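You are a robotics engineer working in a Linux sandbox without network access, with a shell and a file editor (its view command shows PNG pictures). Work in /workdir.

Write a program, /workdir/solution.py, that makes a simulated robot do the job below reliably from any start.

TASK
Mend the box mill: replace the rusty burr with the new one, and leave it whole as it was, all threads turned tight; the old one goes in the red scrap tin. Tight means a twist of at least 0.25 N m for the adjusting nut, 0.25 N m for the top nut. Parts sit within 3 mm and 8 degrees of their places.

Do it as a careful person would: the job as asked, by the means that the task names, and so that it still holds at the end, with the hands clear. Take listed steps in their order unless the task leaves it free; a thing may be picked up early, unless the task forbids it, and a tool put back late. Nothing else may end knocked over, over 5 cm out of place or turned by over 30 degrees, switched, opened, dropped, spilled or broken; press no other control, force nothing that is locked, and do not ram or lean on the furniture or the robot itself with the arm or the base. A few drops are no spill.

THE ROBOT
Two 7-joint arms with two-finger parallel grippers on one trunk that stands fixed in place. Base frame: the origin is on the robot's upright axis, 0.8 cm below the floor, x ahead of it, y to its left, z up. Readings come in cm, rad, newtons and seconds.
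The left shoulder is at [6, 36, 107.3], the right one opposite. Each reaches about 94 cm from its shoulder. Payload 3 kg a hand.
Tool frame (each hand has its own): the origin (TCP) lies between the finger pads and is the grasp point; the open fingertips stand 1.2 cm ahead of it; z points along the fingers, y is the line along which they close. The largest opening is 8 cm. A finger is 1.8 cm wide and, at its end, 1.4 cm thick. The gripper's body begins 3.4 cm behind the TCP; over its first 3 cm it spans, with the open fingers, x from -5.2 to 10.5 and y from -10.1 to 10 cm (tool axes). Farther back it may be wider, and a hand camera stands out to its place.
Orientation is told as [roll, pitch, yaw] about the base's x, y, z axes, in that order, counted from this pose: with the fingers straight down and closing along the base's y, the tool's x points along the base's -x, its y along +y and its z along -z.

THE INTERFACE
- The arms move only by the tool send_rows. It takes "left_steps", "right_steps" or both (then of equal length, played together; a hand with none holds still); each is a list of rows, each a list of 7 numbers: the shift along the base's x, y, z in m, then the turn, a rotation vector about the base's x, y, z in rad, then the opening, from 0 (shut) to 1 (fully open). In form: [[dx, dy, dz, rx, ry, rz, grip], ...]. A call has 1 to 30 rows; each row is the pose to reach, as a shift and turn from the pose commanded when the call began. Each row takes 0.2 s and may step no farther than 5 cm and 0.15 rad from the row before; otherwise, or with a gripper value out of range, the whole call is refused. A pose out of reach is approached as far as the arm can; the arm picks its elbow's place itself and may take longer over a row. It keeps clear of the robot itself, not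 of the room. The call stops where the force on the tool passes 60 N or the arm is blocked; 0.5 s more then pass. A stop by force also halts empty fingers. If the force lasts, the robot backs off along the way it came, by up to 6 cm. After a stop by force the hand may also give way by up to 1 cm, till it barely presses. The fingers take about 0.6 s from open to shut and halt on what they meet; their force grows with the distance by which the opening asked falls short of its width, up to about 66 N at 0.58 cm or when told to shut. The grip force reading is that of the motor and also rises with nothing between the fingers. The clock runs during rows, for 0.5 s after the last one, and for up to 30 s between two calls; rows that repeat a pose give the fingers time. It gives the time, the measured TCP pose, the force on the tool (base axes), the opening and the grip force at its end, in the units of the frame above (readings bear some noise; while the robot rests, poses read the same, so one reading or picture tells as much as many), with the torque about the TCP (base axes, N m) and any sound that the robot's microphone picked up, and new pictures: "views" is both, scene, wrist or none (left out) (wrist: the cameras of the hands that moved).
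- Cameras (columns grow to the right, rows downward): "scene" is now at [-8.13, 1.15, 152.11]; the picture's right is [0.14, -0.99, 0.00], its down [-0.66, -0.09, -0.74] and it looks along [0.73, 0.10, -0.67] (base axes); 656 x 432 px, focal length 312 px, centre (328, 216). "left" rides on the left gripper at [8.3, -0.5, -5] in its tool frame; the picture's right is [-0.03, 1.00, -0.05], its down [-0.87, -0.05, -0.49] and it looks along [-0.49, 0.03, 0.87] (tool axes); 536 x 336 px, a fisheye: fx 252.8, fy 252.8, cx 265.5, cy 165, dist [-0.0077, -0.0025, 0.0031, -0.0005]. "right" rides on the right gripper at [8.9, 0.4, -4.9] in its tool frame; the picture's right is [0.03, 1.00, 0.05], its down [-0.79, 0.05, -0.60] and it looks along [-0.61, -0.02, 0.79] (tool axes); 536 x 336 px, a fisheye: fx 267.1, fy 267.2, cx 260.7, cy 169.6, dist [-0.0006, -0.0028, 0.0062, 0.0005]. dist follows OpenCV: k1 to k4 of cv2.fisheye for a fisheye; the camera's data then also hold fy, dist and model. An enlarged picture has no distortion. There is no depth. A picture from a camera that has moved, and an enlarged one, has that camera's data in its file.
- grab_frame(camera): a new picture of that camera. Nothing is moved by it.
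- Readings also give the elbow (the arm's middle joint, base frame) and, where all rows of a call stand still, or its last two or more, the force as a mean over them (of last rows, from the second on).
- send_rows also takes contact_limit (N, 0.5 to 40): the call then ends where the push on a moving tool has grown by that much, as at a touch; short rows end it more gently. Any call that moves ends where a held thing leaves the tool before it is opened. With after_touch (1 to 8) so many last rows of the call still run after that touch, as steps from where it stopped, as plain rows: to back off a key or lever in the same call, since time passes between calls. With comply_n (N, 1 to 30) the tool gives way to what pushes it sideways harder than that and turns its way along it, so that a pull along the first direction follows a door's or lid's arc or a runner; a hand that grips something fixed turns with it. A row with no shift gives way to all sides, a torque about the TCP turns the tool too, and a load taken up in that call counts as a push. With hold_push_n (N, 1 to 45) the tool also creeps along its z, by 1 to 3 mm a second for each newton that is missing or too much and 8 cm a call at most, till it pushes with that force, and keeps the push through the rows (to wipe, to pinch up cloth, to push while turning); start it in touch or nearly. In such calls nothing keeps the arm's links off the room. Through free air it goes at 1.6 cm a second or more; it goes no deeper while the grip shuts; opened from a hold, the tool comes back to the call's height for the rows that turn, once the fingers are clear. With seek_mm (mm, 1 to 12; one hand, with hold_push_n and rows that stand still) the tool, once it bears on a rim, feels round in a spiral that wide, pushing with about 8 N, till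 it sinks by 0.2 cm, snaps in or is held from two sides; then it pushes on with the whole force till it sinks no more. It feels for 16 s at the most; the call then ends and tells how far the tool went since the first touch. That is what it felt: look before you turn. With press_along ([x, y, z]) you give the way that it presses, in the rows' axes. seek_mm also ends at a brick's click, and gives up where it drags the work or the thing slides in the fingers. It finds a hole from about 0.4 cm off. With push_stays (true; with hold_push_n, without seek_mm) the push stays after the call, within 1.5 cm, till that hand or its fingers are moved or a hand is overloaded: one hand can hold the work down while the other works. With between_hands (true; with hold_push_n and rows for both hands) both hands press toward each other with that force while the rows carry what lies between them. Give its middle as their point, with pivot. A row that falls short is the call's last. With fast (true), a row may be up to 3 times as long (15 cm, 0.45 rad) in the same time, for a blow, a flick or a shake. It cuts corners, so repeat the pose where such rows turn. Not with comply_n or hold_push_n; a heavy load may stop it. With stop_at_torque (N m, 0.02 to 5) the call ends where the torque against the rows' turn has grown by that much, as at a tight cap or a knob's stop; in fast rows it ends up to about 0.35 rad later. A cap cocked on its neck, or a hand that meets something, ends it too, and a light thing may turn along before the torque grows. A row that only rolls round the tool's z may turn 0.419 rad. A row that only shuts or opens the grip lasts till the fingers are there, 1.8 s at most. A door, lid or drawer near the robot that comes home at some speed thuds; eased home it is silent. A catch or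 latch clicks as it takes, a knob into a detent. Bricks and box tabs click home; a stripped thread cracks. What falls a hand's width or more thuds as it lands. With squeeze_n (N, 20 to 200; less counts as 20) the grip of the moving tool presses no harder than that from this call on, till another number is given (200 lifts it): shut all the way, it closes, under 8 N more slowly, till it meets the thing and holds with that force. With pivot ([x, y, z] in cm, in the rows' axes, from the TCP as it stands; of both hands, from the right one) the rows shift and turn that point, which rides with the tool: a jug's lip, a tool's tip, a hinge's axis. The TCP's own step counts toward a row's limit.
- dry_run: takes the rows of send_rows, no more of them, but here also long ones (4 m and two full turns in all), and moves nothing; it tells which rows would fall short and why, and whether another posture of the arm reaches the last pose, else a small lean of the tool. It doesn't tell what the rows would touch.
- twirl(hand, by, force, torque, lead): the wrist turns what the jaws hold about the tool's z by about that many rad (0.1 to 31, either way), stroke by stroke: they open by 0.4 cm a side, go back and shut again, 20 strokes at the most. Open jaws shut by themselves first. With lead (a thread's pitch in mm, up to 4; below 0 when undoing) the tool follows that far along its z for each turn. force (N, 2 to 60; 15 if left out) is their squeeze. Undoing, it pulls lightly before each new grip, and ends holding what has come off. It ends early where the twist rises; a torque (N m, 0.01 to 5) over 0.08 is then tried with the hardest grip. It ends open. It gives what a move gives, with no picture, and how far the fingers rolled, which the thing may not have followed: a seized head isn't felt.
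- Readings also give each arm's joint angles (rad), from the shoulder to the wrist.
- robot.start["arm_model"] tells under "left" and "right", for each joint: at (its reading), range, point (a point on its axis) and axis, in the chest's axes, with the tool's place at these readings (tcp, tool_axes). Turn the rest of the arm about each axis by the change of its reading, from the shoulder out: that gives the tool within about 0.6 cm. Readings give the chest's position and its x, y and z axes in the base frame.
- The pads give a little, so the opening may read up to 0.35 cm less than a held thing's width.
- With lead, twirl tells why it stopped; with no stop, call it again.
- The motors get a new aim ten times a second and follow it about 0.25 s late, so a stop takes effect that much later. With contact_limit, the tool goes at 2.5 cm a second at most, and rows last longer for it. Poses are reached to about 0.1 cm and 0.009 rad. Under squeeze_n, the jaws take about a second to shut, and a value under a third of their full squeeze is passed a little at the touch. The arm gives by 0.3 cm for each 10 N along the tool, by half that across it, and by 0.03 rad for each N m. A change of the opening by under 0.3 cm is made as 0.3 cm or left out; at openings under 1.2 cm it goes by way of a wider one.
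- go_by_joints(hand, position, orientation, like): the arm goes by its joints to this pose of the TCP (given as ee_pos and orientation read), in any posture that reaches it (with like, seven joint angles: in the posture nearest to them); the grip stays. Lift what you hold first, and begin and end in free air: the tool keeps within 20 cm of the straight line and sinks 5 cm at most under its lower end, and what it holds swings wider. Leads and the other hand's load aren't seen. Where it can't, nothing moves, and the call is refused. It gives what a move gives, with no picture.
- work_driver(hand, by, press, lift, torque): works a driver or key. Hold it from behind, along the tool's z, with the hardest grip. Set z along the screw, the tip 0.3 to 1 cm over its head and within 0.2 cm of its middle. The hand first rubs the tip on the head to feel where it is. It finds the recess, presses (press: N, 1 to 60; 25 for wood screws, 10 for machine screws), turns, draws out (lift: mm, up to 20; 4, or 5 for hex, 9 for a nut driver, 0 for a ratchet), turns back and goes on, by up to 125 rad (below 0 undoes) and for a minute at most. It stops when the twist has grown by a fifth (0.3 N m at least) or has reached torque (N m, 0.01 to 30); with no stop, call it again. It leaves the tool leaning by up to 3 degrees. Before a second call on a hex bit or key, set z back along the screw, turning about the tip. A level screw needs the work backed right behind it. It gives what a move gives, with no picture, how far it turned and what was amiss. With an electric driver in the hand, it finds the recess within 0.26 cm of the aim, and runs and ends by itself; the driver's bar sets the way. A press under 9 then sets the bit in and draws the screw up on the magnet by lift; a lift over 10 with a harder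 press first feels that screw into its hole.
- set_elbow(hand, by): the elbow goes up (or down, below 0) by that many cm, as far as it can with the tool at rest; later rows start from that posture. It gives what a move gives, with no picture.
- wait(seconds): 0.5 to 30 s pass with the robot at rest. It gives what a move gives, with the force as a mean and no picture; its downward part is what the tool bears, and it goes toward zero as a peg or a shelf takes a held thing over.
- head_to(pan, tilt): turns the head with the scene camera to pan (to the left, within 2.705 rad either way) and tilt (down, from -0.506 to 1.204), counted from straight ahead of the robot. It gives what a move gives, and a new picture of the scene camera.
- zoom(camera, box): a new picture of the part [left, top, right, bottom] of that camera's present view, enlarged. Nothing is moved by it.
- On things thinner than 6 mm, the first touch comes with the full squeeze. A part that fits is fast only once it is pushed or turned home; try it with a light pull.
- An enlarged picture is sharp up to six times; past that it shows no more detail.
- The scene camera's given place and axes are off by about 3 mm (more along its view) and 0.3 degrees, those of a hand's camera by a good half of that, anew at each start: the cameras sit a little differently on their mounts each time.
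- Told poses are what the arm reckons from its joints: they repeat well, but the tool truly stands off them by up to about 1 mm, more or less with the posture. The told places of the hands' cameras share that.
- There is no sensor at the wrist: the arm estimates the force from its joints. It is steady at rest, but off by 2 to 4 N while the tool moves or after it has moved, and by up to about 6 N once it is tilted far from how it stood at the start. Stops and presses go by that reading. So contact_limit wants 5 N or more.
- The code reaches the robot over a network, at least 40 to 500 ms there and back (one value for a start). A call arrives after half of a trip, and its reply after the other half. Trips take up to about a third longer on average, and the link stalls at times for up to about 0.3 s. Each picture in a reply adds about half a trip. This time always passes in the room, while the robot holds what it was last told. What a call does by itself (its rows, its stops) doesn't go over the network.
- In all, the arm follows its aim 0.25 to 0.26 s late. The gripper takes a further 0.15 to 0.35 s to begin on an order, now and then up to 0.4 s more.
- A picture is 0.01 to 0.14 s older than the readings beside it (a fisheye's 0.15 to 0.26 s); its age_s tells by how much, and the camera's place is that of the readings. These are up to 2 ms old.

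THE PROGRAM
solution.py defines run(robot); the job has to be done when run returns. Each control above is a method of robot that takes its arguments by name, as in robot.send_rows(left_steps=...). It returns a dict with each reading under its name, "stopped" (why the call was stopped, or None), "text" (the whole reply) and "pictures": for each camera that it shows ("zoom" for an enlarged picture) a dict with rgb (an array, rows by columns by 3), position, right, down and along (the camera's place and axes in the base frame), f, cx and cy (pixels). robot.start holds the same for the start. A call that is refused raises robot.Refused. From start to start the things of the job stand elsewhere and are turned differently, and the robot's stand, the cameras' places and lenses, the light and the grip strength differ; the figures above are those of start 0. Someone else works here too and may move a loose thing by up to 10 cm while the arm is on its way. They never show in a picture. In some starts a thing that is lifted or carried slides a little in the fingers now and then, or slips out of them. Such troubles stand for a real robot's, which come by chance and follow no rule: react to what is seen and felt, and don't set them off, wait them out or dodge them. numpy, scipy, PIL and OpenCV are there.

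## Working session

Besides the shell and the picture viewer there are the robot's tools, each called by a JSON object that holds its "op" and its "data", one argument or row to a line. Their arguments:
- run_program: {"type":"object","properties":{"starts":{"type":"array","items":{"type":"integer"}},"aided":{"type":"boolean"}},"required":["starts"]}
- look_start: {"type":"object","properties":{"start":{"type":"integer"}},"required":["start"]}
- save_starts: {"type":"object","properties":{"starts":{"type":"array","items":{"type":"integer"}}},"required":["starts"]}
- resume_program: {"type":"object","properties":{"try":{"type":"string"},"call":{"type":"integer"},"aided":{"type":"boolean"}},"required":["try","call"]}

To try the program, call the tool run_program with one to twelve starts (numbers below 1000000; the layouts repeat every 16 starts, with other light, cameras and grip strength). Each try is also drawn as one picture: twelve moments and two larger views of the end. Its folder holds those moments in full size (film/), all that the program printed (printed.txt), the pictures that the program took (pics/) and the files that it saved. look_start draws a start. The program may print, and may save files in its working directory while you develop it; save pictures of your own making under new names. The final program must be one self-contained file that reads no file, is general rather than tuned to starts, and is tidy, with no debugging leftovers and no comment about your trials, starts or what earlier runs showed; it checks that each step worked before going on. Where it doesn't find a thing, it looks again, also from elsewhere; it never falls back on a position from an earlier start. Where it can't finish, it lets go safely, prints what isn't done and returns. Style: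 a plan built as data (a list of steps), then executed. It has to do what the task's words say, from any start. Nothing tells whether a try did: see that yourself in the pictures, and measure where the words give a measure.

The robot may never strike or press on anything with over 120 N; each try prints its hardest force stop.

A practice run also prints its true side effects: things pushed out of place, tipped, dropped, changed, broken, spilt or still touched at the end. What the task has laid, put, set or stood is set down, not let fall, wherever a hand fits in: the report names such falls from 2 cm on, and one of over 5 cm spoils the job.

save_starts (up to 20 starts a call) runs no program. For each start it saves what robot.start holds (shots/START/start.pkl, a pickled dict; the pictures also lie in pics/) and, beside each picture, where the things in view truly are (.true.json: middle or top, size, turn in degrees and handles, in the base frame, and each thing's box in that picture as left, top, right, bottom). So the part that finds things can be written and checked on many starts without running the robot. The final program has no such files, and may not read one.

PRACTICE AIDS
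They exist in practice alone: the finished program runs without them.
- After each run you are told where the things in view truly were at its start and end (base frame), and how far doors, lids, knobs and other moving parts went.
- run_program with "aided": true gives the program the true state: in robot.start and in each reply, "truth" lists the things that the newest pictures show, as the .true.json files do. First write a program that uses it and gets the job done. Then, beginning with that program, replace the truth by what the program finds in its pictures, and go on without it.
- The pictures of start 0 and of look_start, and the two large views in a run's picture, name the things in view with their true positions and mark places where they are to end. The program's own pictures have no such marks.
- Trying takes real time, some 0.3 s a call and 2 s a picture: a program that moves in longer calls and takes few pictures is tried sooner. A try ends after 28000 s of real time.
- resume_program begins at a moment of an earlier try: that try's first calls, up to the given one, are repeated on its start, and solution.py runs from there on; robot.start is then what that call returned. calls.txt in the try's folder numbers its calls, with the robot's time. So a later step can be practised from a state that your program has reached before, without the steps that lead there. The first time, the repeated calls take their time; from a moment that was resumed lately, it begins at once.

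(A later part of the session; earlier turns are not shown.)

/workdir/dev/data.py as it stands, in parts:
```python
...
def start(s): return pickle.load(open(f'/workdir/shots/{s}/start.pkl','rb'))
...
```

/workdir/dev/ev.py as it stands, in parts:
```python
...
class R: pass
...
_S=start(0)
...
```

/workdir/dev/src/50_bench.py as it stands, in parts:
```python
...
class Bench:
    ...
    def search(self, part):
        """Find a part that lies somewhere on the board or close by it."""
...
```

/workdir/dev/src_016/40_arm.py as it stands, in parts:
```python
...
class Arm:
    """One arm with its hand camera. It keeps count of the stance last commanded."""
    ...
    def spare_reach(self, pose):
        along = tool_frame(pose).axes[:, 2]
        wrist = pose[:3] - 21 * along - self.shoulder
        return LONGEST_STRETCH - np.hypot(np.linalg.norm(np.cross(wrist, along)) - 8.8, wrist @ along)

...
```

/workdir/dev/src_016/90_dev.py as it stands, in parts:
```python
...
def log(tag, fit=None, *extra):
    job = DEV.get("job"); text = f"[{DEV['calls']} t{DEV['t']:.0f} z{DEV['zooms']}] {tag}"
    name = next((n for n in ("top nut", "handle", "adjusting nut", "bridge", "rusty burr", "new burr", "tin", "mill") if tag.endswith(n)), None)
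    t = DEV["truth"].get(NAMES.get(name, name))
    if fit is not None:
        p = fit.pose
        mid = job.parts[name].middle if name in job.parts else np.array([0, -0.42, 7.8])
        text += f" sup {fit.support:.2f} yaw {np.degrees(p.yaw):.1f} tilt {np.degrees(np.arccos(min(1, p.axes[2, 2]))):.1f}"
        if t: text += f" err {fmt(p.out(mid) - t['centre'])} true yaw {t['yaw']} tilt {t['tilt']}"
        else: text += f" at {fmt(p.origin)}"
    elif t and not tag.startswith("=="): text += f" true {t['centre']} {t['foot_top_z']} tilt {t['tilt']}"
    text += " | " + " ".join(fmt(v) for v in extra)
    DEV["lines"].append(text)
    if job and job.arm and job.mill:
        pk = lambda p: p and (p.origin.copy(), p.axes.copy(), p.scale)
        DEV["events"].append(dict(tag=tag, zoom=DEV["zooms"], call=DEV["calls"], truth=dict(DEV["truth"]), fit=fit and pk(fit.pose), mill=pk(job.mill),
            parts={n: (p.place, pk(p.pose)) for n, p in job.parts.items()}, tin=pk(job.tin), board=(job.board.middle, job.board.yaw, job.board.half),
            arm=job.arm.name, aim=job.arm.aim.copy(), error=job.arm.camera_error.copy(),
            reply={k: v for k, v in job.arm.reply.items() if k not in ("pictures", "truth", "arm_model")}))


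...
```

```bash
cd /workdir && cat dev/ev.py dev/t_hand.py dev/sub.py dev/mkresume.py; ls runs | tail -40 | tr '\n' ' '
```

```text
import sys,os,time; sys.path.insert(0,'/workdir/dev')
from data import *
for f in sorted(glob.glob('/workdir/dev/src/*.py')): exec(open(f).read())
np.set_printoptions(precision=2,suppress=True,linewidth=200)
class R: pass
def events(run):
    files=sorted(glob.glob(f'/workdir/runs/{run}/pics/*zoom.png'),key=lambda f:int(f.split('/')[-1].split('_')[0]))
    E=pickle.load(open(f'/workdir/runs/{run}/events.pkl','rb'))
    for e in E: e['file']=files[e['zoom']-1] if e['zoom']<=len(files) else None; e['run']=run
    return E
_S=start(0)
def rebuild(e):
    r=R(); r.start=_S; j=Job(r); P=lambda p:p and Pose(p[0].copy(),p[1].copy(),p[2])
    j.mill=P(e['mill']); j.tin=P(e['tin']); j.board=Board(*e['board']); j.arm=j.arms[e['arm']=='right']; j.crank=0
    j.arm.reply=e['reply']; j.arm.aim=e['aim']; j.arm.camera_error=e['error']
    for n,(pl,p) in e['parts'].items(): j.parts[n].place=pl; j.parts[n].pose=P(p)
    p=corrected(pic(e['file']),e['error']); j.arm.look=lambda *a:p
    return j,p
def true(e,n): return e['truth'].get(NAMES.get(n,n))
def partname(e): return next((n for n in ("top nut", "handle", "adjusting nut", "bridge", "rusty burr", "new burr") if e['tag'].endswith(n)),None)
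def show(e,gain=1.5):
    j,p=rebuild(e); n=partname(e)
    return draw(globals(),p,[(j.parts[n].shape if n else BODY,Pose(*e['fit']))] if e['fit'] else [],[j.arm.fingers()],gain)
from ev import *
# error of the believed in-hand pose (before the sighting) and of the chosen one, in tool axes
for run in sys.argv[1:]:
    out=[]
    for e in events(run):
        if e['tag'].startswith('in hand'):
            j,p=rebuild(e); n=partname(e); part=j.parts[n]; t=true(e,n)
            b=j.pose_of(part).out(part.middle)-t['centre']; DEV['job']=j
            try: j.sight_in_hand(part); a=j.pose_of(part).out(part.middle)-t['centre']
            except Trouble: a=b*0+9
            if np.abs(b).max()>0.2 or np.abs(a).max()>0.2: print(run,e['call'],n,'before',b,'after',a,'tilt',t['tilt'],DEV['lines'][-1].split('|')[1][:80])
def edit(path,*pairs):
    path='/workdir/dev/src/'+path; s=open(path).read()
    for a,b in zip(pairs[::2],pairs[1::2]):
        if isinstance(a,tuple):
            i=s.index(a[0]); k=s.index(a[1],i+1); s=s[:i]+b+s[k:]
        else:
            assert s.count(a)==1,(s.count(a),a); s=s.replace(a,b)
    open(path,'w').write(s)
"""usage: mkresume.py EXP.py RUN:CALL ...   -> solution.py that restores the job's state and calls experiment(job, key)"""
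import sys,pickle,base64,glob,zlib,numpy as np,cv2
sys.path.insert(0,'/workdir/dev')
from data import zooms
states={}
for a in sys.argv[2:]:
    run,call=a.split(':')[:2]; call=int(call); base=(a.split(':')+[run])[2]
    E=pickle.load(open(f'/workdir/runs/{run}/events.pkl','rb'))
    e=dict([e for e in E if e['call']==call][-1])
    z=zooms(base)[0]; z['rgb']=cv2.imencode('.jpg',z['rgb'],[1,92])[1].tobytes(); e['overview']=z
    t=[float(l.split()[1]) for l in open(f'/workdir/runs/{run}/calls.txt') if l.split()[0]==str(call)][0]
    e['key']=a; states[t]=e; print(a,t,e['tag'])
blob=base64.b64encode(zlib.compress(pickle.dumps(states))).decode()
src=''.join(open(f).read() for f in sorted(glob.glob('/workdir/dev/src/*.py')))
open('/workdir/solution.py','w').write(src+open(sys.argv[1]).read()+f'''
import base64, zlib
STATES = pickle.loads(zlib.decompress(base64.b64decode("{blob}")))
def steps(job, first, last=None):
    titles = [s[0] for s in PLAN]
    for step in PLAN[titles.index(first):titles.index(last) + 1 if last else None]:
        if not carry_out(job, *step): return False
    return True
def plain_run(robot):
    a, b = robot.grab_frame(camera="left"), robot.grab_frame(camera="right")
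    r = dict(robot.wait(seconds=0.5)); r["pictures"] = {{**a["pictures"], **b["pictures"]}}
    e = STATES[min(STATES, key=lambda t: abs(t + 1.5 - r["t"]))]
    robot.start = r; DEV["calls"] += e["call"]; DEV["truth"] = {{**e["truth"], **DEV["truth"]}}
    j = DEV["job"] = Job(robot); P = lambda p: p and Pose(p[0].copy(), p[1].copy(), p[2])
    j.mill = P(e["mill"]); j.tin = P(e["tin"]); j.board = Board(*e["board"]); j.arm = j.arms[e["arm"] == "right"]; j.crank = 0.0
    j.home = P(e.get("home") or e["mill"])
    j.arm.aim = e["aim"]; j.arm.commanded_axes = tool_frame(e["aim"]).axes; j.arm.camera_error = e["error"]
    for n, (pl, p) in e["parts"].items(): j.parts[n].place = pl; j.parts[n].pose = P(p)
    j.arm.opening = 0 if j.arm.read("gripper_force") > 8 else j.arm.read("width")
    j.overview = dict(e["overview"]); j.overview["rgb"] = cv2.imdecode(np.frombuffer(j.overview["rgb"], np.uint8), 1)
    experiment(j, e["key"])
''')
002_start0 003_start0 004_start0 005_start0 006_start0 007_start0 008_start0 009_start0 010_start0 011_start0 012_start0 013_start0 013_start1 013_start10 013_start11 013_start13 013_start3 013_start4 013_start8 015_start0 016_start1 016_start10 016_start11 016_start13 016_start3 016_start4 016_start6 016_start8 017_start10 018_start8 019_start10 020_start8 021_start12 021_start14 021_start15 021_start17 021_start2 021_start5 021_start7 021_start9 
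```

```bash
cd /workdir && grep -n "TROUBLE\|STOP" runs/016_start10/log.txt | tail -12 | cut -c1-420; grep -h TROUBLE runs/021_*/log.txt | cut -c1-200 | sort | uniq -c | sort -rn | head
```

```text
76:    72 t200.3 n14 p[67.18, 26.26, 79.02] d[0.01 0.04 0.56] o[0.0, -0.04, -0.543] F[1.6, -0.1, 2.8] Tz-0.08 w1.13 q7 -1.051 e[ 26  14 120] {'contact_limit': 7} STOP stopped in row 14 (left hand): the force on the tool changed by as much as was asked; the commanded pose now lies on the row's line, as far along as the tool got
77:    73 t201.7 n3 p[67.16, 26.27, 79.0] d[-0.01  0.05  0.54] o[-0.002, -0.04, -0.543] F[1.3, -0.9, 0.7] Tz-0.09 w1.13 q7 -1.051 e[ 26  14 120] {'contact_limit': 7} STOP stopped in row 3 (left hand): the force on the tool changed by as much as was asked; the commanded pose now lies on the row's line, as far along as the tool got
111:    103 t310.5 n14 p[63.62, 19.77, 79.04] d[0.03 0.   0.74] o[-0.002, -0.003, -0.37] F[-0.8, 0.8, 1.9] Tz-0.09 w3.29 q7 -0.782 e[ 22  10 119] {'contact_limit': 7} STOP stopped in row 13 (left hand): the force on the tool changed by as much as was asked; the commanded pose now lies on the row's line, as far along as the tool got
112:    104 t311.9 n4 p[63.62, 19.76, 79.04] d[ 0.03 -0.01  0.74] o[-0.002, -0.003, -0.37] F[-1.0, 0.4, 2.4] Tz-0.09 w3.29 q7 -0.782 e[ 22  10 119] {'contact_limit': 7} STOP stopped in row 3 (left hand): the force on the tool changed by as much as was asked; the commanded pose now lies on the row's line, as far along as the tool got
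129:    118 t347.1 n14 p[57.72, 22.83, 78.98] d[ 0.13 -0.02  0.76] o[0.0, 0.003, -1.489] F[1.1, 1.6, 2.1] Tz-0.02 w1.56 q7 -1.925 e[ 21  13 126] {'contact_limit': 7} STOP stopped in row 13 (left hand): the force on the tool changed by as much as was asked; the commanded pose now lies on the row's line, as far along as the tool got
130:    119 t348.4 n4 p[57.61, 22.84, 78.96] d[ 0.02 -0.01  0.74] o[0.0, 0.003, -1.489] F[1.0, 1.1, 3.0] Tz-0.09 w1.56 q7 -1.925 e[ 21  13 126] {'contact_limit': 7} STOP stopped in row 3 (left hand): the force on the tool changed by as much as was asked; the commanded pose now lies on the row's line, as far along as the tool got
148:    135 t388.9 n14 p[67.24, 8.68, 81.27] d[ 0.05 -0.03  0.75] o[0.005, 0.674, 2.87] F[2.6, 0.7, 2.6] Tz0.12 w1.46 q7 -2.429 e[ 28  20 125] {'contact_limit': 7} STOP stopped in row 13 (left hand): the force on the tool changed by as much as was asked; the commanded pose now lies on the row's line, as far along as the tool got
149:    136 t390.4 n4 p[67.26, 8.71, 81.26] d[0.07 0.   0.74] o[0.002, 0.677, 2.868] F[2.7, 1.1, 2.8] Tz0.01 w1.46 q7 -2.424 e[ 28  19 125] {'contact_limit': 7} STOP heard: thud stopped in row 4 (left hand): the force on the tool changed by as much as was asked; the commanded pose now lies on the row's line, as far along as the tool got
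164:    148 t416.2 n17 p[61.34, 32.63, 95.8] d[  3.03 -11.53  -2.56] o[-0.002, 0.676, -1.377] F[0.7, 1.8, 4.0] Tz-0.12 w0.0 q7 -1.391 e[ 19  13 126] {} STOP heard: thud stopped in row 5 (left hand): the held thing left the tool; the commanded pose is now the measured one
165:[148 t416 z28] TROUBLE the part slipped out of the fingers / put in the new burr true [61.6, 32.7, 79.3] [77.6, 80.9] tilt 0 | 
172:[154 t428 z29] TROUBLE the left arm did not get where it was sent / put in the new burr true [61.6, 32.7, 79.3] [77.6, 80.9] tilt 0 | 
180:[161 t438 z30] TROUBLE the left arm did not get where it was sent / put in the new burr true [61.6, 32.7, 79.3] [77.6, 80.9] tilt 0 | 
      1 [86 t186 z19] TROUBLE the handle sticks on the spindle / drop handle true [62.6, 25.6, 92.0] [89.4, 94.6] tilt 7 | 
      1 [84 t187 z21] TROUBLE the handle sits askew in the fingers / drop handle true [78.5, 10.2, 96.0] [93.4, 98.6] tilt 7 | 
      1 [218 t513 z56] TROUBLE the hand cannot get at the new burr / drop new burr true [65.2, -6.0, 78.8] [77.2, 80.4] tilt 0 | 
      1 [210 t435 z52] TROUBLE the new burr does not stay where it was seen / drop new burr true [64.1, 6.1, 79.3] [77.6, 80.9] tilt 0 | 
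      1 [185 t392 z42] TROUBLE the rusty burr sticks on the spindle / drop rusty burr true [79.2, 14.0, 87.2] [85.5, 88.8] tilt 0 | 
      1 [178 t430 z41] TROUBLE the hand met something over the new burr / drop new burr true [61.3, 14.1, 77.9] [76.3, 79.5] tilt 0 | 
      1 [176 t396 z41] TROUBLE the hand met something over the rusty burr / drop rusty burr true [77.5, 20.2, 86.6] [84.8, 88.4] tilt 0 | 
      1 [174 t374 z41] TROUBLE the hand cannot get at the bridge / drop bridge true [77.4, 1.5, 78.1] [77.6, 78.5] tilt 0 | 
      1 [158 t357 z37] TROUBLE the hand cannot get at the bridge / drop bridge true [76.0, 18.4, 76.8] [76.3, 77.2] tilt 0 | 
      1 [154 t379 z35] TROUBLE the hand met something over the rusty burr / drop rusty burr true [58.8, 21.6, 85.5] [83.9, 87.1] tilt 0 | 
```

```bash
cd /workdir && sed -n 160,185p runs/016_start10/log.txt | cut -c1-330
```

```text
    144 t409.0 n8 p[61.33, 32.73, 83.92] d[ 0.03  0.03 -0.01] o[-0.002, 0.679, -1.377] F[1.4, 0.5, 6.2] Tz0.09 w3.74 q7 -1.347 e[ 22  11 121] {'contact_limit': 7} 
    145 t411.8 n10 p[61.32, 32.7, 80.93] d[ 0.02  0.   -0.  ] o[-0.004, 0.679, -1.377] F[0.1, 2.3, 3.8] Tz-0.11 w3.74 q7 -1.333 e[ 23  11 119] {'contact_limit': 7} 
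    146 t413.5 n2 p[61.33, 32.71, 80.95] d[0.03 0.01 0.02] o[-0.002, 0.679, -1.377] F[0.2, 2.3, 3.8] Tz-0.11 w1.51 q7 -1.333 e[ 23  11 119] {'squeeze_n': 200} 
    147 t414.7 n2 p[61.34, 32.71, 83.99] d[0.04 0.01 0.06] o[-0.002, 0.679, -1.377] F[0.7, 2.4, 1.6] Tz-0.09 w1.51 q7 -1.346 e[ 22  11 121] {} 
    148 t416.2 n17 p[61.34, 32.63, 95.8] d[  3.03 -11.53  -2.56] o[-0.002, 0.676, -1.377] F[0.7, 1.8, 4.0] Tz-0.12 w0.0 q7 -1.391 e[ 19  13 126] {} STOP heard: thud stopped in row 5 (left hand): the held thing left the tool; the commanded pose is now the measured one
[148 t416 z28] TROUBLE the part slipped out of the fingers / put in the new burr true [61.6, 32.7, 79.3] [77.6, 80.9] tilt 0 | 
    149 t418.1 n6 p[61.33, 32.64, 98.37] d[-0.01  0.01  0.01] o[-0.002, 0.676, -1.377] F[0.0, 0.9, 3.8] Tz-0.09 w0.0 q7 -1.4 e[ 18  13 127] {'contact_limit': 12} 
[149 t418 z28] == put in the new burr | 
    150 t421.9 n15 p[53.38, 32.0, 105.35] d[ 0.02  0.03 -0.01] o[-0.003, 0.682, -3.063] F[1.7, 1.5, 3.1] Tz-0.04 w0.0 q7 -2.85 e[  2  32 139] {} 
    152 t426.4 n9 p[39.85, 24.59, 99.6] d[2.99 1.62 1.24] o[-0.005, 0.679, 2.967] F[2.4, 2.2, 1.7] Tz-0.08 w0.0 q7 -1.864 e[ -4  48 136] {} 
    153 t427.3 n3 p[39.87, 24.62, 99.61] d[3.01 1.65 1.25] o[-0.005, 0.679, 2.967] F[2.3, 2.1, 1.8] Tz-0.06 w0.0 q7 -1.866 e[ -4  48 136] {} 
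    154 t428.3 n3 p[39.87, 24.62, 99.61] d[3.01 1.65 1.25] o[-0.005, 0.679, 2.967] F[2.3, 2.1, 1.7] Tz-0.06 w0.0 q7 -1.866 e[ -4  48 136] {} 
[154 t428 z29] TROUBLE the left arm did not get where it was sent / put in the new burr true [61.6, 32.7, 79.3] [77.6, 80.9] tilt 0 | 
    155 t429.9 n2 p[39.86, 24.63, 99.6] d[-0.01  0.01 -0.01] o[0.006, 0.684, 2.974] F[2.4, 1.6, 1.6] Tz-0.03 w1.5 q7 -1.85 e[ -3  48 136] {'squeeze_n': 200} 
    156 t430.9 n1 p[39.86, 24.62, 99.61] d[-0.01  0.    0.  ] o[0.006, 0.684, 2.974] F[2.3, 1.6, 1.6] Tz-0.03 w1.5 q7 -1.85 e[ -3  48 136] {'contact_limit': 12} 
[156 t431 z29] == put in the new burr | 
    157 t433.2 n8 p[53.36, 32.05, 105.39] d[-0.    0.08  0.03] o[0.007, 0.678, -3.056] F[2.5, 1.9, 3.1] Tz-0.04 w1.5 q7 -2.042 e[  3  45 139] {} 
    159 t436.0 n10 p[39.21, 23.14, 99.61] d[2.85 1.86 1.25] o[0.005, 0.686, 2.928] F[2.8, 3.1, 3.4] Tz-0.14 w1.5 q7 -1.85 e[ -3  48 136] {} 
    160 t436.9 n3 p[39.25, 23.15, 99.58] d[2.89 1.87 1.22] o[0.005, 0.684, 2.928] F[2.8, 3.1, 3.4] Tz-0.14 w1.5 q7 -1.854 e[ -3  48 136] {} 
    161 t437.9 n3 p[39.24, 23.15, 99.59] d[2.88 1.87 1.23] o[0.005, 0.684, 2.928] F[2.7, 3.2, 3.2] Tz-0.14 w1.5 q7 -1.854 e[ -3  48 136] {} 
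[161 t438 z30] TROUBLE the left arm did not get where it was sent / put in the new burr true [61.6, 32.7, 79.3] [77.6, 80.9] tilt 0 | 
    162 t438.8 n1 p[39.26, 23.16, 99.58] d[ 0.02  0.01 -0.01] o[-0.003, 0.679, 2.93] F[2.2, 2.5, 3.2] Tz-0.06 w1.5 q7 -1.861 e[ -3  48 136] {'contact_limit': 12} 
```

```bash
cd /workdir && for t in "handle sticks" "rusty burr sticks" "met something over the new burr" "met something over the rusty"; do for f in $(grep -l "$t" runs/021_*/log.txt); do echo "== $f"; grep -B5 -m1 "$t" $f | cut -c1-260; done; done
```

```text
== runs/021_start7/log.txt
    82 t180.3 n9 p[62.46, 26.27, 91.25] d[-0.01  0.05 -3.14] o[-0.003, 0.115, -1.309] F[1.1, 0.0, -0.4] Tz0.01 w1.12 q7 -1.497 e[ 20  18 131] {'contact_limit': 8} STOP stopped in row 3 (left hand): the force on the tool changed by as much as was asked; the com
    83 t181.4 n8 p[62.42, 26.28, 91.27] d[-0.05  0.06 -3.12] o[-0.002, 0.117, -1.306] F[-1.7, 0.6, -0.4] Tz0.15 w1.12 q7 -1.494 e[ 20  18 131] {'contact_limit': 8} STOP stopped in row 2 (left hand): the force on the tool changed by as much as was asked; the co
    84 t182.8 n3 p[62.41, 26.28, 91.27] d[-0.06  0.06  0.43] o[-0.002, 0.117, -1.307] F[0.3, -0.4, 0.5] Tz0.04 w1.12 q7 -1.496 e[ 20  18 131] {'contact_limit': 7} STOP stopped in row 3 (left hand): the force on the tool changed by as much as was asked; the com
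    85 t184.1 n2 p[62.41, 26.28, 91.27] d[-0.06  0.06  0.  ] o[-0.002, 0.119, -1.307] F[1.1, -1.1, 0.7] Tz0.04 w2.4 q7 -1.496 e[ 20  18 131] {'squeeze_n': 200} 
    86 t185.5 n4 p[62.45, 26.31, 97.44] d[-0.02  0.09 -0.01] o[-0.002, 0.119, -1.309] F[0.8, 0.0, -0.2] Tz-0.08 w2.4 q7 -1.449 e[ 18  20 133] {} 
[86 t186 z19] TROUBLE the handle sticks on the spindle / drop handle true [62.6, 25.6, 92.0] [89.4, 94.6] tilt 7 | 
== runs/021_start15/log.txt
    181 t387.5 n23 p[79.19, 14.03, 89.4] d[ 0.01  0.02 -8.33] o[-0.002, 0.681, 2.985] F[0.3, 0.8, -0.4] Tz-0.04 w1.58 q7 -2.424 e[ 32  28 126] {'contact_limit': 8} STOP stopped in row 4 (left hand): the force on the tool changed by as much as was asked; the co
    182 t388.7 n21 p[79.27, 14.08, 89.41] d[ 0.09  0.07 -8.32] o[0.0, 0.681, 2.986] F[2.3, 1.4, -2.7] Tz0.08 w1.58 q7 -2.423 e[ 32  28 126] {'contact_limit': 8} STOP stopped in row 3 (left hand): the force on the tool changed by as much as was asked; the comma
    183 t389.8 n3 p[79.21, 14.06, 89.02] d[0.03 0.05 0.18] o[-0.002, 0.682, 2.986] F[1.6, 5.0, 2.5] Tz-0.1 w1.58 q7 -2.412 e[ 32  28 125] {'contact_limit': 7} 
    184 t391.0 n2 p[79.11, 13.94, 88.93] d[-0.07 -0.07  0.09] o[-0.002, 0.682, 2.986] F[0.9, 0.4, 1.8] Tz-0.08 w2.76 q7 -2.409 e[ 32  28 126] {'squeeze_n': 200} 
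    185 t392.5 n5 p[79.14, 13.98, 98.57] d[-0.04 -0.03  0.07] o[-0.002, 0.681, 2.986] F[1.4, 0.9, 2.2] Tz-0.1 w2.76 q7 -2.525 e[ 29  31 130] {} 
[185 t392 z42] TROUBLE the rusty burr sticks on the spindle / drop rusty burr true [79.2, 14.0, 87.2] [85.5, 88.8] tilt 0 | 
== runs/021_start5/log.txt
    174 t421.6 n18 p[61.22, 14.06, 96.47] d[-0.08 -0.04 -0.06] o[-0.003, 0.904, -1.264] F[0.9, 0.0, 1.7] Tz0.22 w8.0 q7 -1.23 e[ 20   7 115] {} 
    175 t426.4 n20 p[61.28, 14.07, 86.61] d[-0.02 -0.03  0.01] o[-0.003, 0.904, -1.264] F[0.5, -1.4, 0.9] Tz0.06 w8.0 q7 -1.15 e[ 21   7 111] {'contact_limit': 10} 
[176 t426 z41] on board new burr sup 0.85 yaw -27.0 tilt 0.0 err [-0.01 -0.03  0.02] true yaw -27.0 tilt 0 | 0.51
    177 t429.2 n9 p[61.32, 13.97, 84.19] d[ 0.03 -0.1   1.59] o[-0.007, 0.904, -1.266] F[1.1, -1.8, 2.8] Tz0.12 w3.65 q7 -1.129 e[ 21   7 110] {'contact_limit': 7} STOP stopped in row 8 (left hand): the force on the tool changed by as much as was asked; the co
    178 t430.5 n4 p[61.32, 13.98, 84.2] d[ 0.03 -0.09  1.6 ] o[-0.007, 0.904, -1.267] F[0.5, -0.7, 2.2] Tz0.1 w3.67 q7 -1.129 e[ 21   7 110] {'contact_limit': 7} STOP stopped in row 3 (left hand): the force on the tool changed by as much as was asked; the comm
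[178 t430 z41] TROUBLE the hand met something over the new burr / drop new burr true [61.3, 14.1, 77.9] [76.3, 79.5] tilt 0 | 
== runs/021_start14/log.txt
[173 t387 z41] mill sup 0.81 yaw -107.9 tilt 0.0 err [0.06 0.14 0.02] true yaw -108.0 tilt 0 | 0.83
[173 t387 z41] on mill rusty burr sup 0.16 yaw -107.9 tilt 0.0 err [-0.01  0.12 -0.08] true yaw -107.0 tilt 0 | 
    174 t389.2 n2 p[77.46, 20.41, 98.43] d[-0.03  0.01 -0.01] o[0.002, 0.685, 3.07] F[-0.3, -2.8, -0.2] Tz0.02 w2.89 q7 -2.595 e[ 27  31 132] {} 
    175 t394.2 n26 p[77.57, 20.46, 90.93] d[0.08 0.06 2.67] o[0.0, 0.685, 3.068] F[0.1, -1.7, 0.4] Tz-0.13 w2.89 q7 -2.494 e[ 30  29 128] {'contact_limit': 7} STOP stopped in row 22 (left hand): the force on the tool changed by as much as was asked; the comman
    176 t395.5 n7 p[77.56, 20.44, 90.93] d[0.07 0.04 2.67] o[-0.002, 0.684, 3.069] F[-1.2, -2.2, 1.0] Tz-0.18 w2.89 q7 -2.489 e[ 30  29 128] {'contact_limit': 7} STOP stopped in row 3 (left hand): the force on the tool changed by as much as was asked; the comm
[176 t396 z41] TROUBLE the hand met something over the rusty burr / drop rusty burr true [77.5, 20.2, 86.6] [84.8, 88.4] tilt 0 | 
== runs/021_start5/log.txt
[151 t370 z35] mill sup 0.84 yaw -56.1 tilt 0.0 err [-0.03  0.    0.01] true yaw -56.0 tilt 0 | 0.77
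[151 t370 z35] on mill rusty burr sup 0.03 yaw -56.1 tilt 0.0 err [-0.09 -0.07 -0.07] true yaw -56.0 tilt 0 | 
    152 t373.2 n2 p[58.71, 21.5, 96.54] d[ 0.01 -0.03  0.01] o[-0.002, 0.682, 3.012] F[1.1, -1.0, 0.8] Tz0.0 w2.7 q7 -2.772 e[ 15  29 138] {} 
    153 t378.0 n24 p[58.71, 21.51, 89.45] d[ 0.01 -0.02  2.3 ] o[-0.002, 0.682, 3.012] F[-1.6, 0.3, 3.3] Tz-0.11 w2.7 q7 -2.623 e[ 21  25 134] {'contact_limit': 7} STOP stopped in row 20 (left hand): the force on the tool changed by as much as was asked; the c
    154 t379.2 n6 p[58.7, 21.49, 89.44] d[-0.   -0.04  2.29] o[-0.002, 0.682, 3.011] F[0.7, -0.7, 1.8] Tz-0.04 w2.72 q7 -2.618 e[ 20  25 134] {'contact_limit': 7} STOP stopped in row 2 (left hand): the force on the tool changed by as much as was asked; the com
[154 t379 z35] TROUBLE the hand met something over the rusty burr / drop rusty burr true [58.8, 21.6, 85.5] [83.9, 87.1] tilt 0 | 
== runs/021_start7/log.txt
[150 t369 z23] on mill rusty burr sup 0.03 yaw -51.1 tilt 0.0 err [ 0.07 -0.05 -0.07] true yaw -141.0 tilt 0 | 
    151 t371.1 n2 p[61.52, 29.45, 97.41] d[-0.04  0.1  -0.04] o[-0.001, 0.681, -3.117] F[-0.8, 0.6, 0.4] Tz0.05 w2.8 q7 -2.615 e[ 16  30 138] {} 
    152 t374.4 n25 p[61.59, 29.4, 93.3] d[0.03 0.05 5.46] o[-0.003, 0.682, -3.119] F[0.0, 0.4, 2.8] Tz0.14 w2.8 q7 -2.52 e[ 20  28 136] {'contact_limit': 7} STOP stopped in row 13 (left hand): the force on the tool changed by as much as was asked; the commande
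    153 t375.7 n14 p[61.5, 29.41, 92.8] d[-0.06  0.06  4.96] o[-0.002, 0.681, -3.117] F[-0.3, 1.3, 0.7] Tz0.18 w2.8 q7 -2.506 e[ 20  28 136] {'contact_limit': 7} STOP stopped in row 3 (left hand): the force on the tool changed by as much as was asked; the comm
    154 t376.8 n13 p[61.51, 29.4, 92.8] d[-0.05  0.05  4.96] o[-0.004, 0.681, -3.119] F[-0.9, 1.1, 2.8] Tz0.16 w2.8 q7 -2.501 e[ 20  28 136] {'contact_limit': 7} STOP stopped in row 3 (left hand): the force on the tool changed by as much as was asked; the comm
[154 t377 z23] TROUBLE the hand met something over the rusty burr / drop rusty burr true [61.5, 29.4, 86.2] [84.6, 87.9] tilt 0 | 
== runs/021_start9/log.txt
[146 t357 z32] mill sup 0.86 yaw -101.4 tilt 0.0 err [-0.06 -0.04  0.01] true yaw -101.0 tilt 0 | 0.78
[146 t357 z32] on mill rusty burr sup 0.18 yaw -101.4 tilt 0.0 err [-0.06 -0.12  0.01] true yaw -101.0 tilt 0 | 
    147 t359.0 n2 p[72.54, 25.8, 96.9] d[0.01 0.02 0.02] o[-0.004, 0.682, 3.129] F[1.9, 0.1, 0.3] Tz0.03 w2.72 q7 -2.384 e[ 24  32 134] {} 
    148 t363.7 n24 p[72.55, 25.74, 90.01] d[ 0.02 -0.04  2.39] o[-0.004, 0.682, 3.129] F[2.7, -0.1, 2.4] Tz-0.01 w2.72 q7 -2.265 e[ 28  29 130] {'contact_limit': 7} STOP stopped in row 20 (left hand): the force on the tool changed by as much as was asked; the 
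    149 t364.9 n6 p[72.56, 25.73, 90.01] d[ 0.03 -0.05  2.39] o[-0.004, 0.682, 3.131] F[1.7, -0.1, 1.7] Tz-0.05 w2.72 q7 -2.262 e[ 28  29 130] {'contact_limit': 7} STOP stopped in row 3 (left hand): the force on the tool changed by as much as was asked; the co
[149 t365 z32] TROUBLE the hand met something over the rusty burr / drop rusty burr true [72.6, 25.9, 85.9] [84.4, 87.5] tilt 0 | 
```

```bash
cd /workdir && grep -n "handle sticks" runs/021_start7/log.txt | head -2; awk '/== drop handle/{c++} c>=1' runs/021_start7/log.txt | head -42 | cut -c1-200
```

```text
90:[86 t186 z19] TROUBLE the handle sticks on the spindle / drop handle true [62.6, 25.6, 92.0] [89.4, 94.6] tilt 7 | 
[76 t167 z18] == drop handle | 
    77 t170.7 n17 p[61.67, 29.27, 97.38] d[ 0.02 -0.01 -0.07] o[-0.004, 0.002, -1.326] F[0.6, -0.3, 1.2] Tz0.04 w8.0 q7 -1.56 e[ 18  23 135] {} 
[78 t171 z19] mill sup 0.68 yaw -76.2 tilt 0.0 err [ 0.05  0.01 -0.07] true yaw -77.0 tilt 0 | 0.81
[78 t171 z19] on mill handle sup 0.48 yaw -75.1 tilt 5.5 err [ 0.05 -0.06 -0.06] true yaw -75.0 tilt 8 | 
[78 t171 z19] on mill handle sup 0.52 yaw -75.0 tilt 6.8 err [ 0.07 -0.09 -0.16] true yaw -75.0 tilt 8 | 
    79 t173.6 n3 p[62.42, 26.28, 97.38] d[-0.05  0.06 -0.07] o[-0.002, 0.119, -1.309] F[0.2, 0.2, 0.0] Tz-0.08 w2.48 q7 -1.443 e[ 18  20 133] {} 
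    80 t177.5 n17 p[62.47, 26.27, 90.78] d[-0.    0.05 -0.06] o[-0.002, 0.119, -1.307] F[0.6, 0.2, 0.1] Tz0.11 w2.48 q7 -1.497 e[ 20  18 130] {'contact_limit': 7} 
    81 t179.1 n2 p[62.48, 26.25, 90.78] d[ 0.01  0.03 -0.06] o[-0.002, 0.119, -1.307] F[0.4, 0.0, 0.1] Tz0.09 w1.12 q7 -1.497 e[ 20  18 130] {'squeeze_n': 200} 
    82 t180.3 n9 p[62.46, 26.27, 91.25] d[-0.01  0.05 -3.14] o[-0.003, 0.115, -1.309] F[1.1, 0.0, -0.4] Tz0.01 w1.12 q7 -1.497 e[ 20  18 131] {'contact_limit': 8} STOP stopped in row 3 (left hand): th
    83 t181.4 n8 p[62.42, 26.28, 91.27] d[-0.05  0.06 -3.12] o[-0.002, 0.117, -1.306] F[-1.7, 0.6, -0.4] Tz0.15 w1.12 q7 -1.494 e[ 20  18 131] {'contact_limit': 8} STOP stopped in row 2 (left hand): t
    84 t182.8 n3 p[62.41, 26.28, 91.27] d[-0.06  0.06  0.43] o[-0.002, 0.117, -1.307] F[0.3, -0.4, 0.5] Tz0.04 w1.12 q7 -1.496 e[ 20  18 131] {'contact_limit': 7} STOP stopped in row 3 (left hand): th
    85 t184.1 n2 p[62.41, 26.28, 91.27] d[-0.06  0.06  0.  ] o[-0.002, 0.119, -1.307] F[1.1, -1.1, 0.7] Tz0.04 w2.4 q7 -1.496 e[ 20  18 131] {'squeeze_n': 200} 
    86 t185.5 n4 p[62.45, 26.31, 97.44] d[-0.02  0.09 -0.01] o[-0.002, 0.119, -1.309] F[0.8, 0.0, -0.2] Tz-0.08 w2.4 q7 -1.449 e[ 18  20 133] {} 
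[86 t186 z19] TROUBLE the handle sticks on the spindle / drop handle true [62.6, 25.6, 92.0] [89.4, 94.6] tilt 7 | 
    87 t186.3 n1 p[62.45, 26.32, 97.43] d[-0.02  0.1  -0.02] o[-0.002, 0.119, -1.307] F[0.6, 0.0, -0.1] Tz-0.07 w2.4 q7 -1.449 e[ 18  20 133] {'contact_limit': 12} 
[87 t186 z19] == drop adjusting nut | 
    88 t188.8 n6 p[61.65, 29.35, 97.46] d[-0.    0.04  0.01] o[0.002, 0.002, -0.82] F[-0.6, 0.2, 1.1] Tz0.12 w8.0 q7 -1.129 e[ 18  20 133] {} 
[89 t189 z20] mill sup 0.68 yaw -76.3 tilt 0.0 err [ 0.05  0.02 -0.07] true yaw -77.0 tilt 0 | 0.8
[89 t189 z20] on mill adjusting nut sup 0.90 yaw -76.3 tilt 0.0 err [-0.06 -0.01 -0.09] true yaw -77.0 tilt 0 | 
    90 t191.0 n2 p[61.55, 29.34, 97.47] d[-0.01  0.03  0.02] o[0.002, 0.002, -0.822] F[-0.1, -0.2, 1.0] Tz0.1 w5.28 q7 -1.129 e[ 18  20 134] {} 
    91 t195.2 n18 p[61.57, 29.38, 90.48] d[0.01 0.07 0.22] o[0.003, 0.0, -0.82] F[-1.7, 0.5, 5.1] Tz0.26 w5.28 q7 -1.208 e[ 20  19 131] {'contact_limit': 7} 
    92 t198.8 n7 p[61.56, 29.34, 90.49] d[-0.    0.03  0.03] o[0.0, -0.005, -1.681] F[0.7, 0.7, 0.1] Tz0.02 w3.24 q7 -1.981 e[ 21  22 133] {'squeeze_n': 200} 
    93 t200.0 n3 p[61.56, 29.35, 90.49] d[-0.    0.04  0.38] o[0.0, -0.005, -1.679] F[-2.2, 0.7, 9.7] Tz0.06 w3.24 q7 -1.981 e[ 21  22 133] {} 
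    94 t201.0 n2 p[61.57, 29.35, 90.49] d[0.01 0.04 0.38] o[0.0, -0.005, -1.632] F[-3.8, 0.0, 10.1] Tz-0.07 w3.24 q7 -1.939 e[ 21  22 133] {} 
    95 t202.0 n2 p[61.57, 29.35, 90.49] d[0.01 0.04 0.38] o[0.0, -0.005, -1.583] F[-5.5, 0.9, 10.0] Tz0.03 w3.24 q7 -1.895 e[ 21  21 133] {} 
    96 t202.9 n2 p[61.57, 29.35, 90.49] d[0.01 0.04 0.38] o[0.0, -0.005, -1.534] F[-4.1, 0.6, 9.2] Tz0.14 w3.24 q7 -1.854 e[ 21  21 132] {} 
    97 t204.0 n2 p[61.57, 29.34, 90.49] d[0.01 0.03 0.38] o[0.002, -0.004, -1.481] F[-4.2, 0.4, 9.6] Tz0.18 w3.24 q7 -1.803 e[ 21  21 132] {} 
    98 t205.0 n2 p[61.57, 29.34, 90.49] d[0.01 0.03 0.38] o[0.002, -0.004, -1.428] F[-2.4, 0.5, 9.7] Tz0.14 w3.24 q7 -1.758 e[ 21  21 132] {} 
    99 t206.0 n2 p[61.57, 29.34, 90.49] d[0.01 0.03 0.38] o[0.002, -0.004, -1.381] F[-2.5, 0.9, 9.8] Tz0.18 w3.24 q7 -1.717 e[ 21  21 132] {} 
    100 t206.9 n2 p[61.57, 29.34, 90.5] d[0.01 0.03 0.39] o[0.002, -0.003, -1.326] F[-2.9, -0.5, 10.0] Tz0.17 w3.24 q7 -1.66 e[ 21  21 132] {} 
[100 t207 z20] twists | [ 0.07 -0.03 -0.14 -0.18 -0.14 -0.18 -0.17] 3.24 [-56. -74.]
[101 t207 z21] follow | -76.33 -77.0
    102 t212.2 n10 p[61.58, 29.33, 90.41] d[0.02 0.02 0.15] o[-0.005, 0.0, 2.862] F[-1.6, 0.8, 4.3] Tz0.2 w3.28 q7 -3.55 e[ 21  27 135] {'squeeze_n': 200} 
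    103 t215.5 n13 p[61.56, 29.35, 90.49] d[-0.    0.04  0.13] o[-0.005, 0.002, 1.775] F[-1.3, -1.8, 4.8] Tz0.09 w3.28 q7 1.197 e[ 19  11 123] {} 
    104 t221.9 n18 p[61.54, 29.36, 90.39] d[-0.02  0.05  0.03] o[-0.003, -0.002, 2.86] F[-0.2, 1.4, 0.3] Tz0.14 w3.24 q7 -3.543 e[ 21  27 135] {'squeeze_n': 42.42424242424243} 
    105 t225.1 n13 p[61.47, 29.42, 90.46] d[-0.09  0.11 -0.01] o[-0.003, -0.002, 1.782] F[-2.1, 3.9, -2.5] Tz0.14 w3.24 q7 1.204 e[ 19  11 123] {} 
    106 t230.8 n18 p[61.53, 29.35, 90.45] d[-0.03  0.04 -0.02] o[0.002, 0.0, 2.86] F[-0.1, -1.2, 1.0] Tz0.12 w3.24 q7 -3.55 e[ 21  27 135] {'squeeze_n': 42.42424242424243} 
    107 t234.0 n13 p[61.52, 29.31, 90.57] d[-0.04 -0.   -0.  ] o[0.002, 0.0, 1.785] F[-4.1, 0.4, -0.4] Tz0.17 w3.24 q7 1.21 e[ 19  11 123] {} 
    108 t239.8 n18 p[61.57, 29.33, 90.55] d[ 0.01  0.02 -0.02] o[0.0, -0.002, 2.862] F[0.7, -0.5, 0.1] Tz0.02 w3.24 q7 -3.545 e[ 21  27 135] {'squeeze_n': 42.42424242424243} 
    109 t242.9 n13 p[61.51, 29.29, 90.63] d[-0.05 -0.02 -0.04] o[-0.002, 0.0, 1.782] F[0.2, -1.0, -0.6] Tz0.16 w3.24 q7 1.208 e[ 19  11 123] {} 
    110 t248.5 n18 p[61.55, 29.32, 90.67] d[-0.01  0.01 -0.  ] o[0.002, 0.0, 2.866] F[0.8, 1.1, 0.0] Tz0.13 w3.32 q7 -3.552 e[ 21  27 135] {'squeeze_n': 42.42424242424243} 
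    111 t251.8 n13 p[61.52, 29.31, 90.77] d[-0.04 -0.   -0.01] o[0.0, 0.002, 1.782] F[-0.3, -0.7, -1.3] Tz0.02 w3.32 q7 1.208 e[ 19  11 123] {} 
```

```bash
cd /workdir && awk '/== drop rusty/{c++} c>=1' runs/021_start15/log.txt | head -30 | cut -c1-200; grep -h TROUBLE runs/016_*/log.txt runs/021_*/log.txt | cut -d' ' -f4- | cut -c1-90 | sed 's/true.*//' | sort | uniq -c | sort -rn
```

```text
[175 t374 z41] == drop rusty burr | 
    176 t377.0 n9 p[79.11, 14.02, 98.47] d[-0.03 -0.03 -0.03] o[-0.002, 0.679, 2.984] F[1.3, -0.2, 2.1] Tz0.05 w7.97 q7 -2.534 e[ 29  31 130] {} 
[177 t377 z42] mill sup 0.67 yaw -99.7 tilt 0.0 err [ 0.07 -0.02  0.02] true yaw -100.0 tilt 0 | 0.82
[177 t377 z42] on mill rusty burr sup 0.00 yaw -99.7 tilt 0.0 err [-0.02  0.01 -0.06] true yaw -99.0 tilt 0 | 
    178 t379.2 n2 p[79.11, 14.02, 98.47] d[-0.07  0.01 -0.03] o[-0.002, 0.679, 2.984] F[1.3, 0.1, 2.2] Tz0.04 w2.85 q7 -2.532 e[ 29  31 130] {} 
    179 t384.8 n25 p[79.16, 13.95, 88.84] d[-0.02 -0.06  0.  ] o[-0.002, 0.679, 2.984] F[1.9, 1.0, 4.1] Tz-0.11 w2.85 q7 -2.421 e[ 32  28 125] {'contact_limit': 7} 
    180 t386.2 n2 p[79.2, 14.01, 88.84] d[0.02 0.   0.  ] o[-0.002, 0.679, 2.984] F[1.5, 2.4, 3.6] Tz0.0 w1.58 q7 -2.421 e[ 32  28 125] {'squeeze_n': 200} 
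    181 t387.5 n23 p[79.19, 14.03, 89.4] d[ 0.01  0.02 -8.33] o[-0.002, 0.681, 2.985] F[0.3, 0.8, -0.4] Tz-0.04 w1.58 q7 -2.424 e[ 32  28 126] {'contact_limit': 8} STOP stopped in row 4 (left hand): t
    182 t388.7 n21 p[79.27, 14.08, 89.41] d[ 0.09  0.07 -8.32] o[0.0, 0.681, 2.986] F[2.3, 1.4, -2.7] Tz0.08 w1.58 q7 -2.423 e[ 32  28 126] {'contact_limit': 8} STOP stopped in row 3 (left hand): the 
    183 t389.8 n3 p[79.21, 14.06, 89.02] d[0.03 0.05 0.18] o[-0.002, 0.682, 2.986] F[1.6, 5.0, 2.5] Tz-0.1 w1.58 q7 -2.412 e[ 32  28 125] {'contact_limit': 7} 
    184 t391.0 n2 p[79.11, 13.94, 88.93] d[-0.07 -0.07  0.09] o[-0.002, 0.682, 2.986] F[0.9, 0.4, 1.8] Tz-0.08 w2.76 q7 -2.409 e[ 32  28 126] {'squeeze_n': 200} 
    185 t392.5 n5 p[79.14, 13.98, 98.57] d[-0.04 -0.03  0.07] o[-0.002, 0.681, 2.986] F[1.4, 0.9, 2.2] Tz-0.1 w2.76 q7 -2.525 e[ 29  31 130] {} 
[185 t392 z42] TROUBLE the rusty burr sticks on the spindle / drop rusty burr true [79.2, 14.0, 87.2] [85.5, 88.8] tilt 0 | 
    186 t393.3 n1 p[79.14, 13.95, 98.55] d[-0.04 -0.06  0.05] o[-0.002, 0.682, 2.986] F[1.4, 1.0, 2.2] Tz-0.12 w2.76 q7 -2.525 e[ 29  31 130] {'contact_limit': 12} 
[186 t393 z42] == drop new burr | 
[186 t393 z42] grasp new burr true [64.1, 6.1, 79.3] [77.6, 80.9] tilt 0 | 3.77 2.95 0.68 True
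    187 t396.4 n8 p[64.12, 5.98, 98.54] d[-0.08 -0.02  0.04] o[0.003, 0.684, 2.944] F[2.0, -0.5, 3.0] Tz0.01 w8.0 q7 -2.005 e[ 20  28 136] {} 
    188 t401.4 n22 p[64.21, 5.99, 88.06] d[ 0.01 -0.01  0.11] o[0.005, 0.682, 2.945] F[0.1, 1.3, 2.5] Tz0.02 w8.0 q7 -1.466 e[ 23  18 129] {'contact_limit': 10} 
[189 t401 z43] on board new burr sup 0.12 yaw -0.0 tilt 0.0 err [-1.38 -1.56 -0.01] true yaw -138.0 tilt 0 | 0.54
    190 t403.9 n9 p[56.59, 8.59, 105.52] d[-0.05 -0.04  0.02] o[0.003, 0.679, 2.808] F[0.9, -0.3, 2.6] Tz-0.23 w8.0 q7 -2.452 e[ 12  34 139] {} 
    192 t405.8 n5 p[55.75, 8.79, 98.52] d[-0.02 -0.05  0.02] o[0.002, 0.681, 2.801] F[0.0, 0.8, 3.3] Tz0.12 w8.0 q7 -1.792 e[ 16  32 138] {} 
[193 t406 z45] on board new burr sup 0.78 yaw -0.0 tilt 0.0 err [-0.   -0.05 -0.01] true yaw -138.0 tilt 0 | 0.74
[193 t406 z45] grasp new burr true [64.1, 6.1, 79.3] [77.6, 80.9] tilt 0 | 3.33 2.75 0.68 True
    194 t407.9 n5 p[64.03, 5.98, 98.51] d[-0.07 -0.07  0.01] o[0.003, 0.677, 2.751] F[0.5, -0.7, 2.7] Tz-0.01 w8.0 q7 -2.328 e[ 22  31 135] {} 
    195 t412.9 n22 p[64.08, 6.02, 88.04] d[-0.02 -0.03  0.05] o[0.005, 0.679, 2.753] F[1.0, -0.4, 2.3] Tz-0.06 w8.0 q7 -1.957 e[ 25  21 129] {'contact_limit': 10} 
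[196 t413 z46] on board new burr sup 0.07 yaw -0.0 tilt 0.0 err [-1.45 -1.58 -0.01] true yaw -138.0 tilt 0 | 0.64
    197 t415.4 n9 p[56.49, 8.64, 105.53] d[-0.05 -0.04  0.03] o[0.003, 0.677, 2.803] F[0.8, 0.5, 1.1] Tz-0.1 w8.0 q7 -2.546 e[ 11  33 139] {} 
    199 t417.1 n5 p[55.76, 8.81, 98.53] d[-0.01 -0.03  0.03] o[0.003, 0.677, 2.803] F[1.3, 0.3, 2.5] Tz0.19 w8.0 q7 -1.787 e[ 16  33 138] {} 
[200 t417 z48] on board new burr sup 0.72 yaw 0.0 tilt 0.0 err [ 0.01 -0.06 -0.01] true yaw -138.0 tilt 0 | 0.73
[200 t417 z48] grasp new burr true [64.1, 6.1, 79.3] [77.6, 80.9] tilt 0 | 3.33 2.75 0.68 True
      4 TROUBLE the top nut is not tight / tighten the top nut 
      4 TROUBLE the hand met something over the rusty burr / drop rusty burr 
      3 TROUBLE the adjusting nut is not tight / tighten the adjusting nut 
      2 TROUBLE the part slipped out of the fingers / put on the adjusting nut 
      2 TROUBLE the left arm did not get where it was sent / put in the new burr 
      2 TROUBLE the hand cannot get at the bridge / drop bridge 
      2 TROUBLE the fingers did not close on the bridge / drop bridge 
      1 TROUBLE the rusty burr sticks on the spindle / drop rusty burr 
      1 TROUBLE the part slipped out of the fingers / put on the top nut 
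      1 TROUBLE the part slipped out of the fingers / put in the new burr 
      1 TROUBLE the new burr does not stay where it was seen / drop new burr 
      1 TROUBLE the handle sticks on the spindle / drop handle 
      1 TROUBLE the handle sits askew in the fingers / drop handle 
      1 TROUBLE the hand met something over the new burr / drop new burr 
      1 TROUBLE the hand met something over the handle / drop handle 
      1 TROUBLE the hand met something over the bridge / drop bridge 
      1 TROUBLE the hand cannot get at the new burr / drop new burr 
      1 TROUBLE the adjusting nut does not come off its thread / drop adjusting nut 
```

```bash
cd /workdir && cat > /tmp/a.py <<'E'
from ev import *
for j in _S['arm_model']['left']['joints'] if 'joints' in _S['arm_model']['left'] else []: print(j['range'])
E
cd dev && python3 - <<'E'
from ev import *
S=start(0); m=S['arm_model']['left']; print(m.keys() if hasattr(m,'keys') else m)
try:
    for j in m['joints']: print(j['range'])
except Exception as e: print(m)
r=R(); r.start=S; a=Arm(r,'left')
for p in ([39.87,24.62,99.61,2.967,0.679],[39.25,23.15,99.58,2.928,0.684],[36,50,112,0,0],[41.46,33.05,111.84,0,0]):
    print(70.5-a.spare_reach(np.array(p)))
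import re
v=[]
for f in glob.glob('/workdir/runs/0[12]*/log.txt'):
    E=pickle.load(open(f.replace('log.txt','events.pkl'),'rb'))
    if not E: continue
    a=Arm(r,E[-1]['arm'])
    for l in open(f):
        mm=re.search(r' p(\[.*?\]) d\[(.*?)\] o(\[.*?\])',l)
        if mm:
            p=eval(mm[1]); o=eval(mm[3]); d=np.array(mm[2].split(),float)
            if abs(p[1])<49: v.append((round(70.5-a.spare_reach(np.array([*p,o[2],o[1]])),1),p,o,round(np.linalg.norm(d),2)))
v.sort()
for x in v[:24]: print(x)
E
```

```text
dict_keys(['at', 'range', 'point', 'axis', 'slides', 'tcp', 'tool_axes'])
{'at': [0.05044, -0.63792, 0.0274, 2.5494, 0.01745, 1.22976, 0.06685], 'range': [[-2.86234, 2.86234], [-1.72788, 1.72788], [-2.86234, 2.86234], [0.10472, 3.03687], [-2.86234, 2.86234], [-0.57596, 3.12414], [-3.64774, 2.07694]], 'point': [[6.0, 36.0, 0.0], [6.0, 36.0, 0.0], [-12.79, 36.95, 25.39], [-6.19, 36.39, 30.3], [32.66, 33.65, 25.23], [32.66, 33.65, 25.23], [41.45, 33.06, 14.54]], 'axis': [[0.0, 0.0, -1.0], [0.0505, 0.9987, 0.0], [0.5948, -0.0301, -0.8033], [0.0724, 0.9972, 0.0163], [-0.9404, 0.0628, 0.3343], [0.0666, 0.9978, -0.0001], [-0.0002, 0.0001, 1.0]], 'slides': [False, False, False, False, False, False, False], 'tcp': [41.45, 33.06, 4.54], 'tool_axes': [[-1.0, -0.0001, -0.0002], [-0.0001, 1.0, -0.0001], [0.0002, -0.0001, -1.0]]}
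16.161791414812036
16.01385255763988
35.37324304364686
37.00802279247329
(np.float64(16.0), [39.21, 23.14, 99.61], [0.005, 0.686, 2.928], np.float64(3.63))
(np.float64(16.0), [39.24, 23.15, 99.59], [0.005, 0.684, 2.928], np.float64(3.65))
(np.float64(16.0), [39.25, 23.15, 99.58], [0.005, 0.684, 2.928], np.float64(3.65))
(np.float64(16.1), [39.26, 23.16, 99.58], [-0.003, 0.679, 2.93], np.float64(0.02))
(np.float64(16.1), [39.86, 24.62, 99.61], [0.006, 0.684, 2.974], np.float64(0.01))
(np.float64(16.1), [39.86, 24.63, 99.6], [0.006, 0.684, 2.974], np.float64(0.02))
(np.float64(16.2), [39.85, 24.59, 99.6], [-0.005, 0.679, 2.967], np.float64(3.62))
(np.float64(16.2), [39.87, 24.62, 99.61], [-0.005, 0.679, 2.967], np.float64(3.65))
(np.float64(16.2), [39.87, 24.62, 99.61], [-0.005, 0.679, 2.967], np.float64(3.65))
(np.float64(21.8), [46.25, -45.4, 100.97], [-0.002, 0.679, 2.912], np.float64(0.08))
(np.float64(22.5), [47.83, -38.55, 100.97], [-0.002, 0.679, 2.912], np.float64(0.08))
(np.float64(24.8), [49.45, -31.68, 100.99], [0.0, 0.679, 2.912], np.float64(0.1))
(np.float64(25.5), [51.0, 42.48, 98.5], [-0.005, 0.679, -2.991], np.float64(0.03))
(np.float64(26.3), [52.1, 35.61, 98.47], [-0.003, 0.679, -2.991], np.float64(0.08))
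(np.float64(26.4), [51.77, 30.56, 99.92], [-0.004, 0.681, -3.095], np.float64(0.08))
(np.float64(26.4), [51.97, 31.68, 98.33], [-0.002, 0.679, -3.07], np.float64(0.03))
(np.float64(27.2), [50.5, 23.36, 103.47], [-0.007, 0.683, 3.025], np.float64(0.08))
(np.float64(27.5), [53.39, 36.12, 99.36], [0.0, 0.681, -3.117], np.float64(0.11))
(np.float64(27.9), [51.88, 43.21, 100.45], [0.002, 0.6, -2.944], np.float64(0.06))
(np.float64(28.0), [51.39, 21.03, 99.38], [-0.002, 0.675, 2.841], np.float64(0.11))
(np.float64(28.2), [52.96, -26.28, 99.1], [0.002, 0.681, -3.101], np.float64(0.02))
(np.float64(28.3), [51.74, 30.86, 106.88], [0.0, 0.674, -3.086], np.float64(0.07))
(np.float64(28.3), [53.17, 28.64, 98.49], [-0.005, 0.679, -2.991], np.float64(0.04))
(np.float64(28.3), [53.57, 29.09, 99.38], [0.0, 0.681, -3.119], np.float64(0.09))
```

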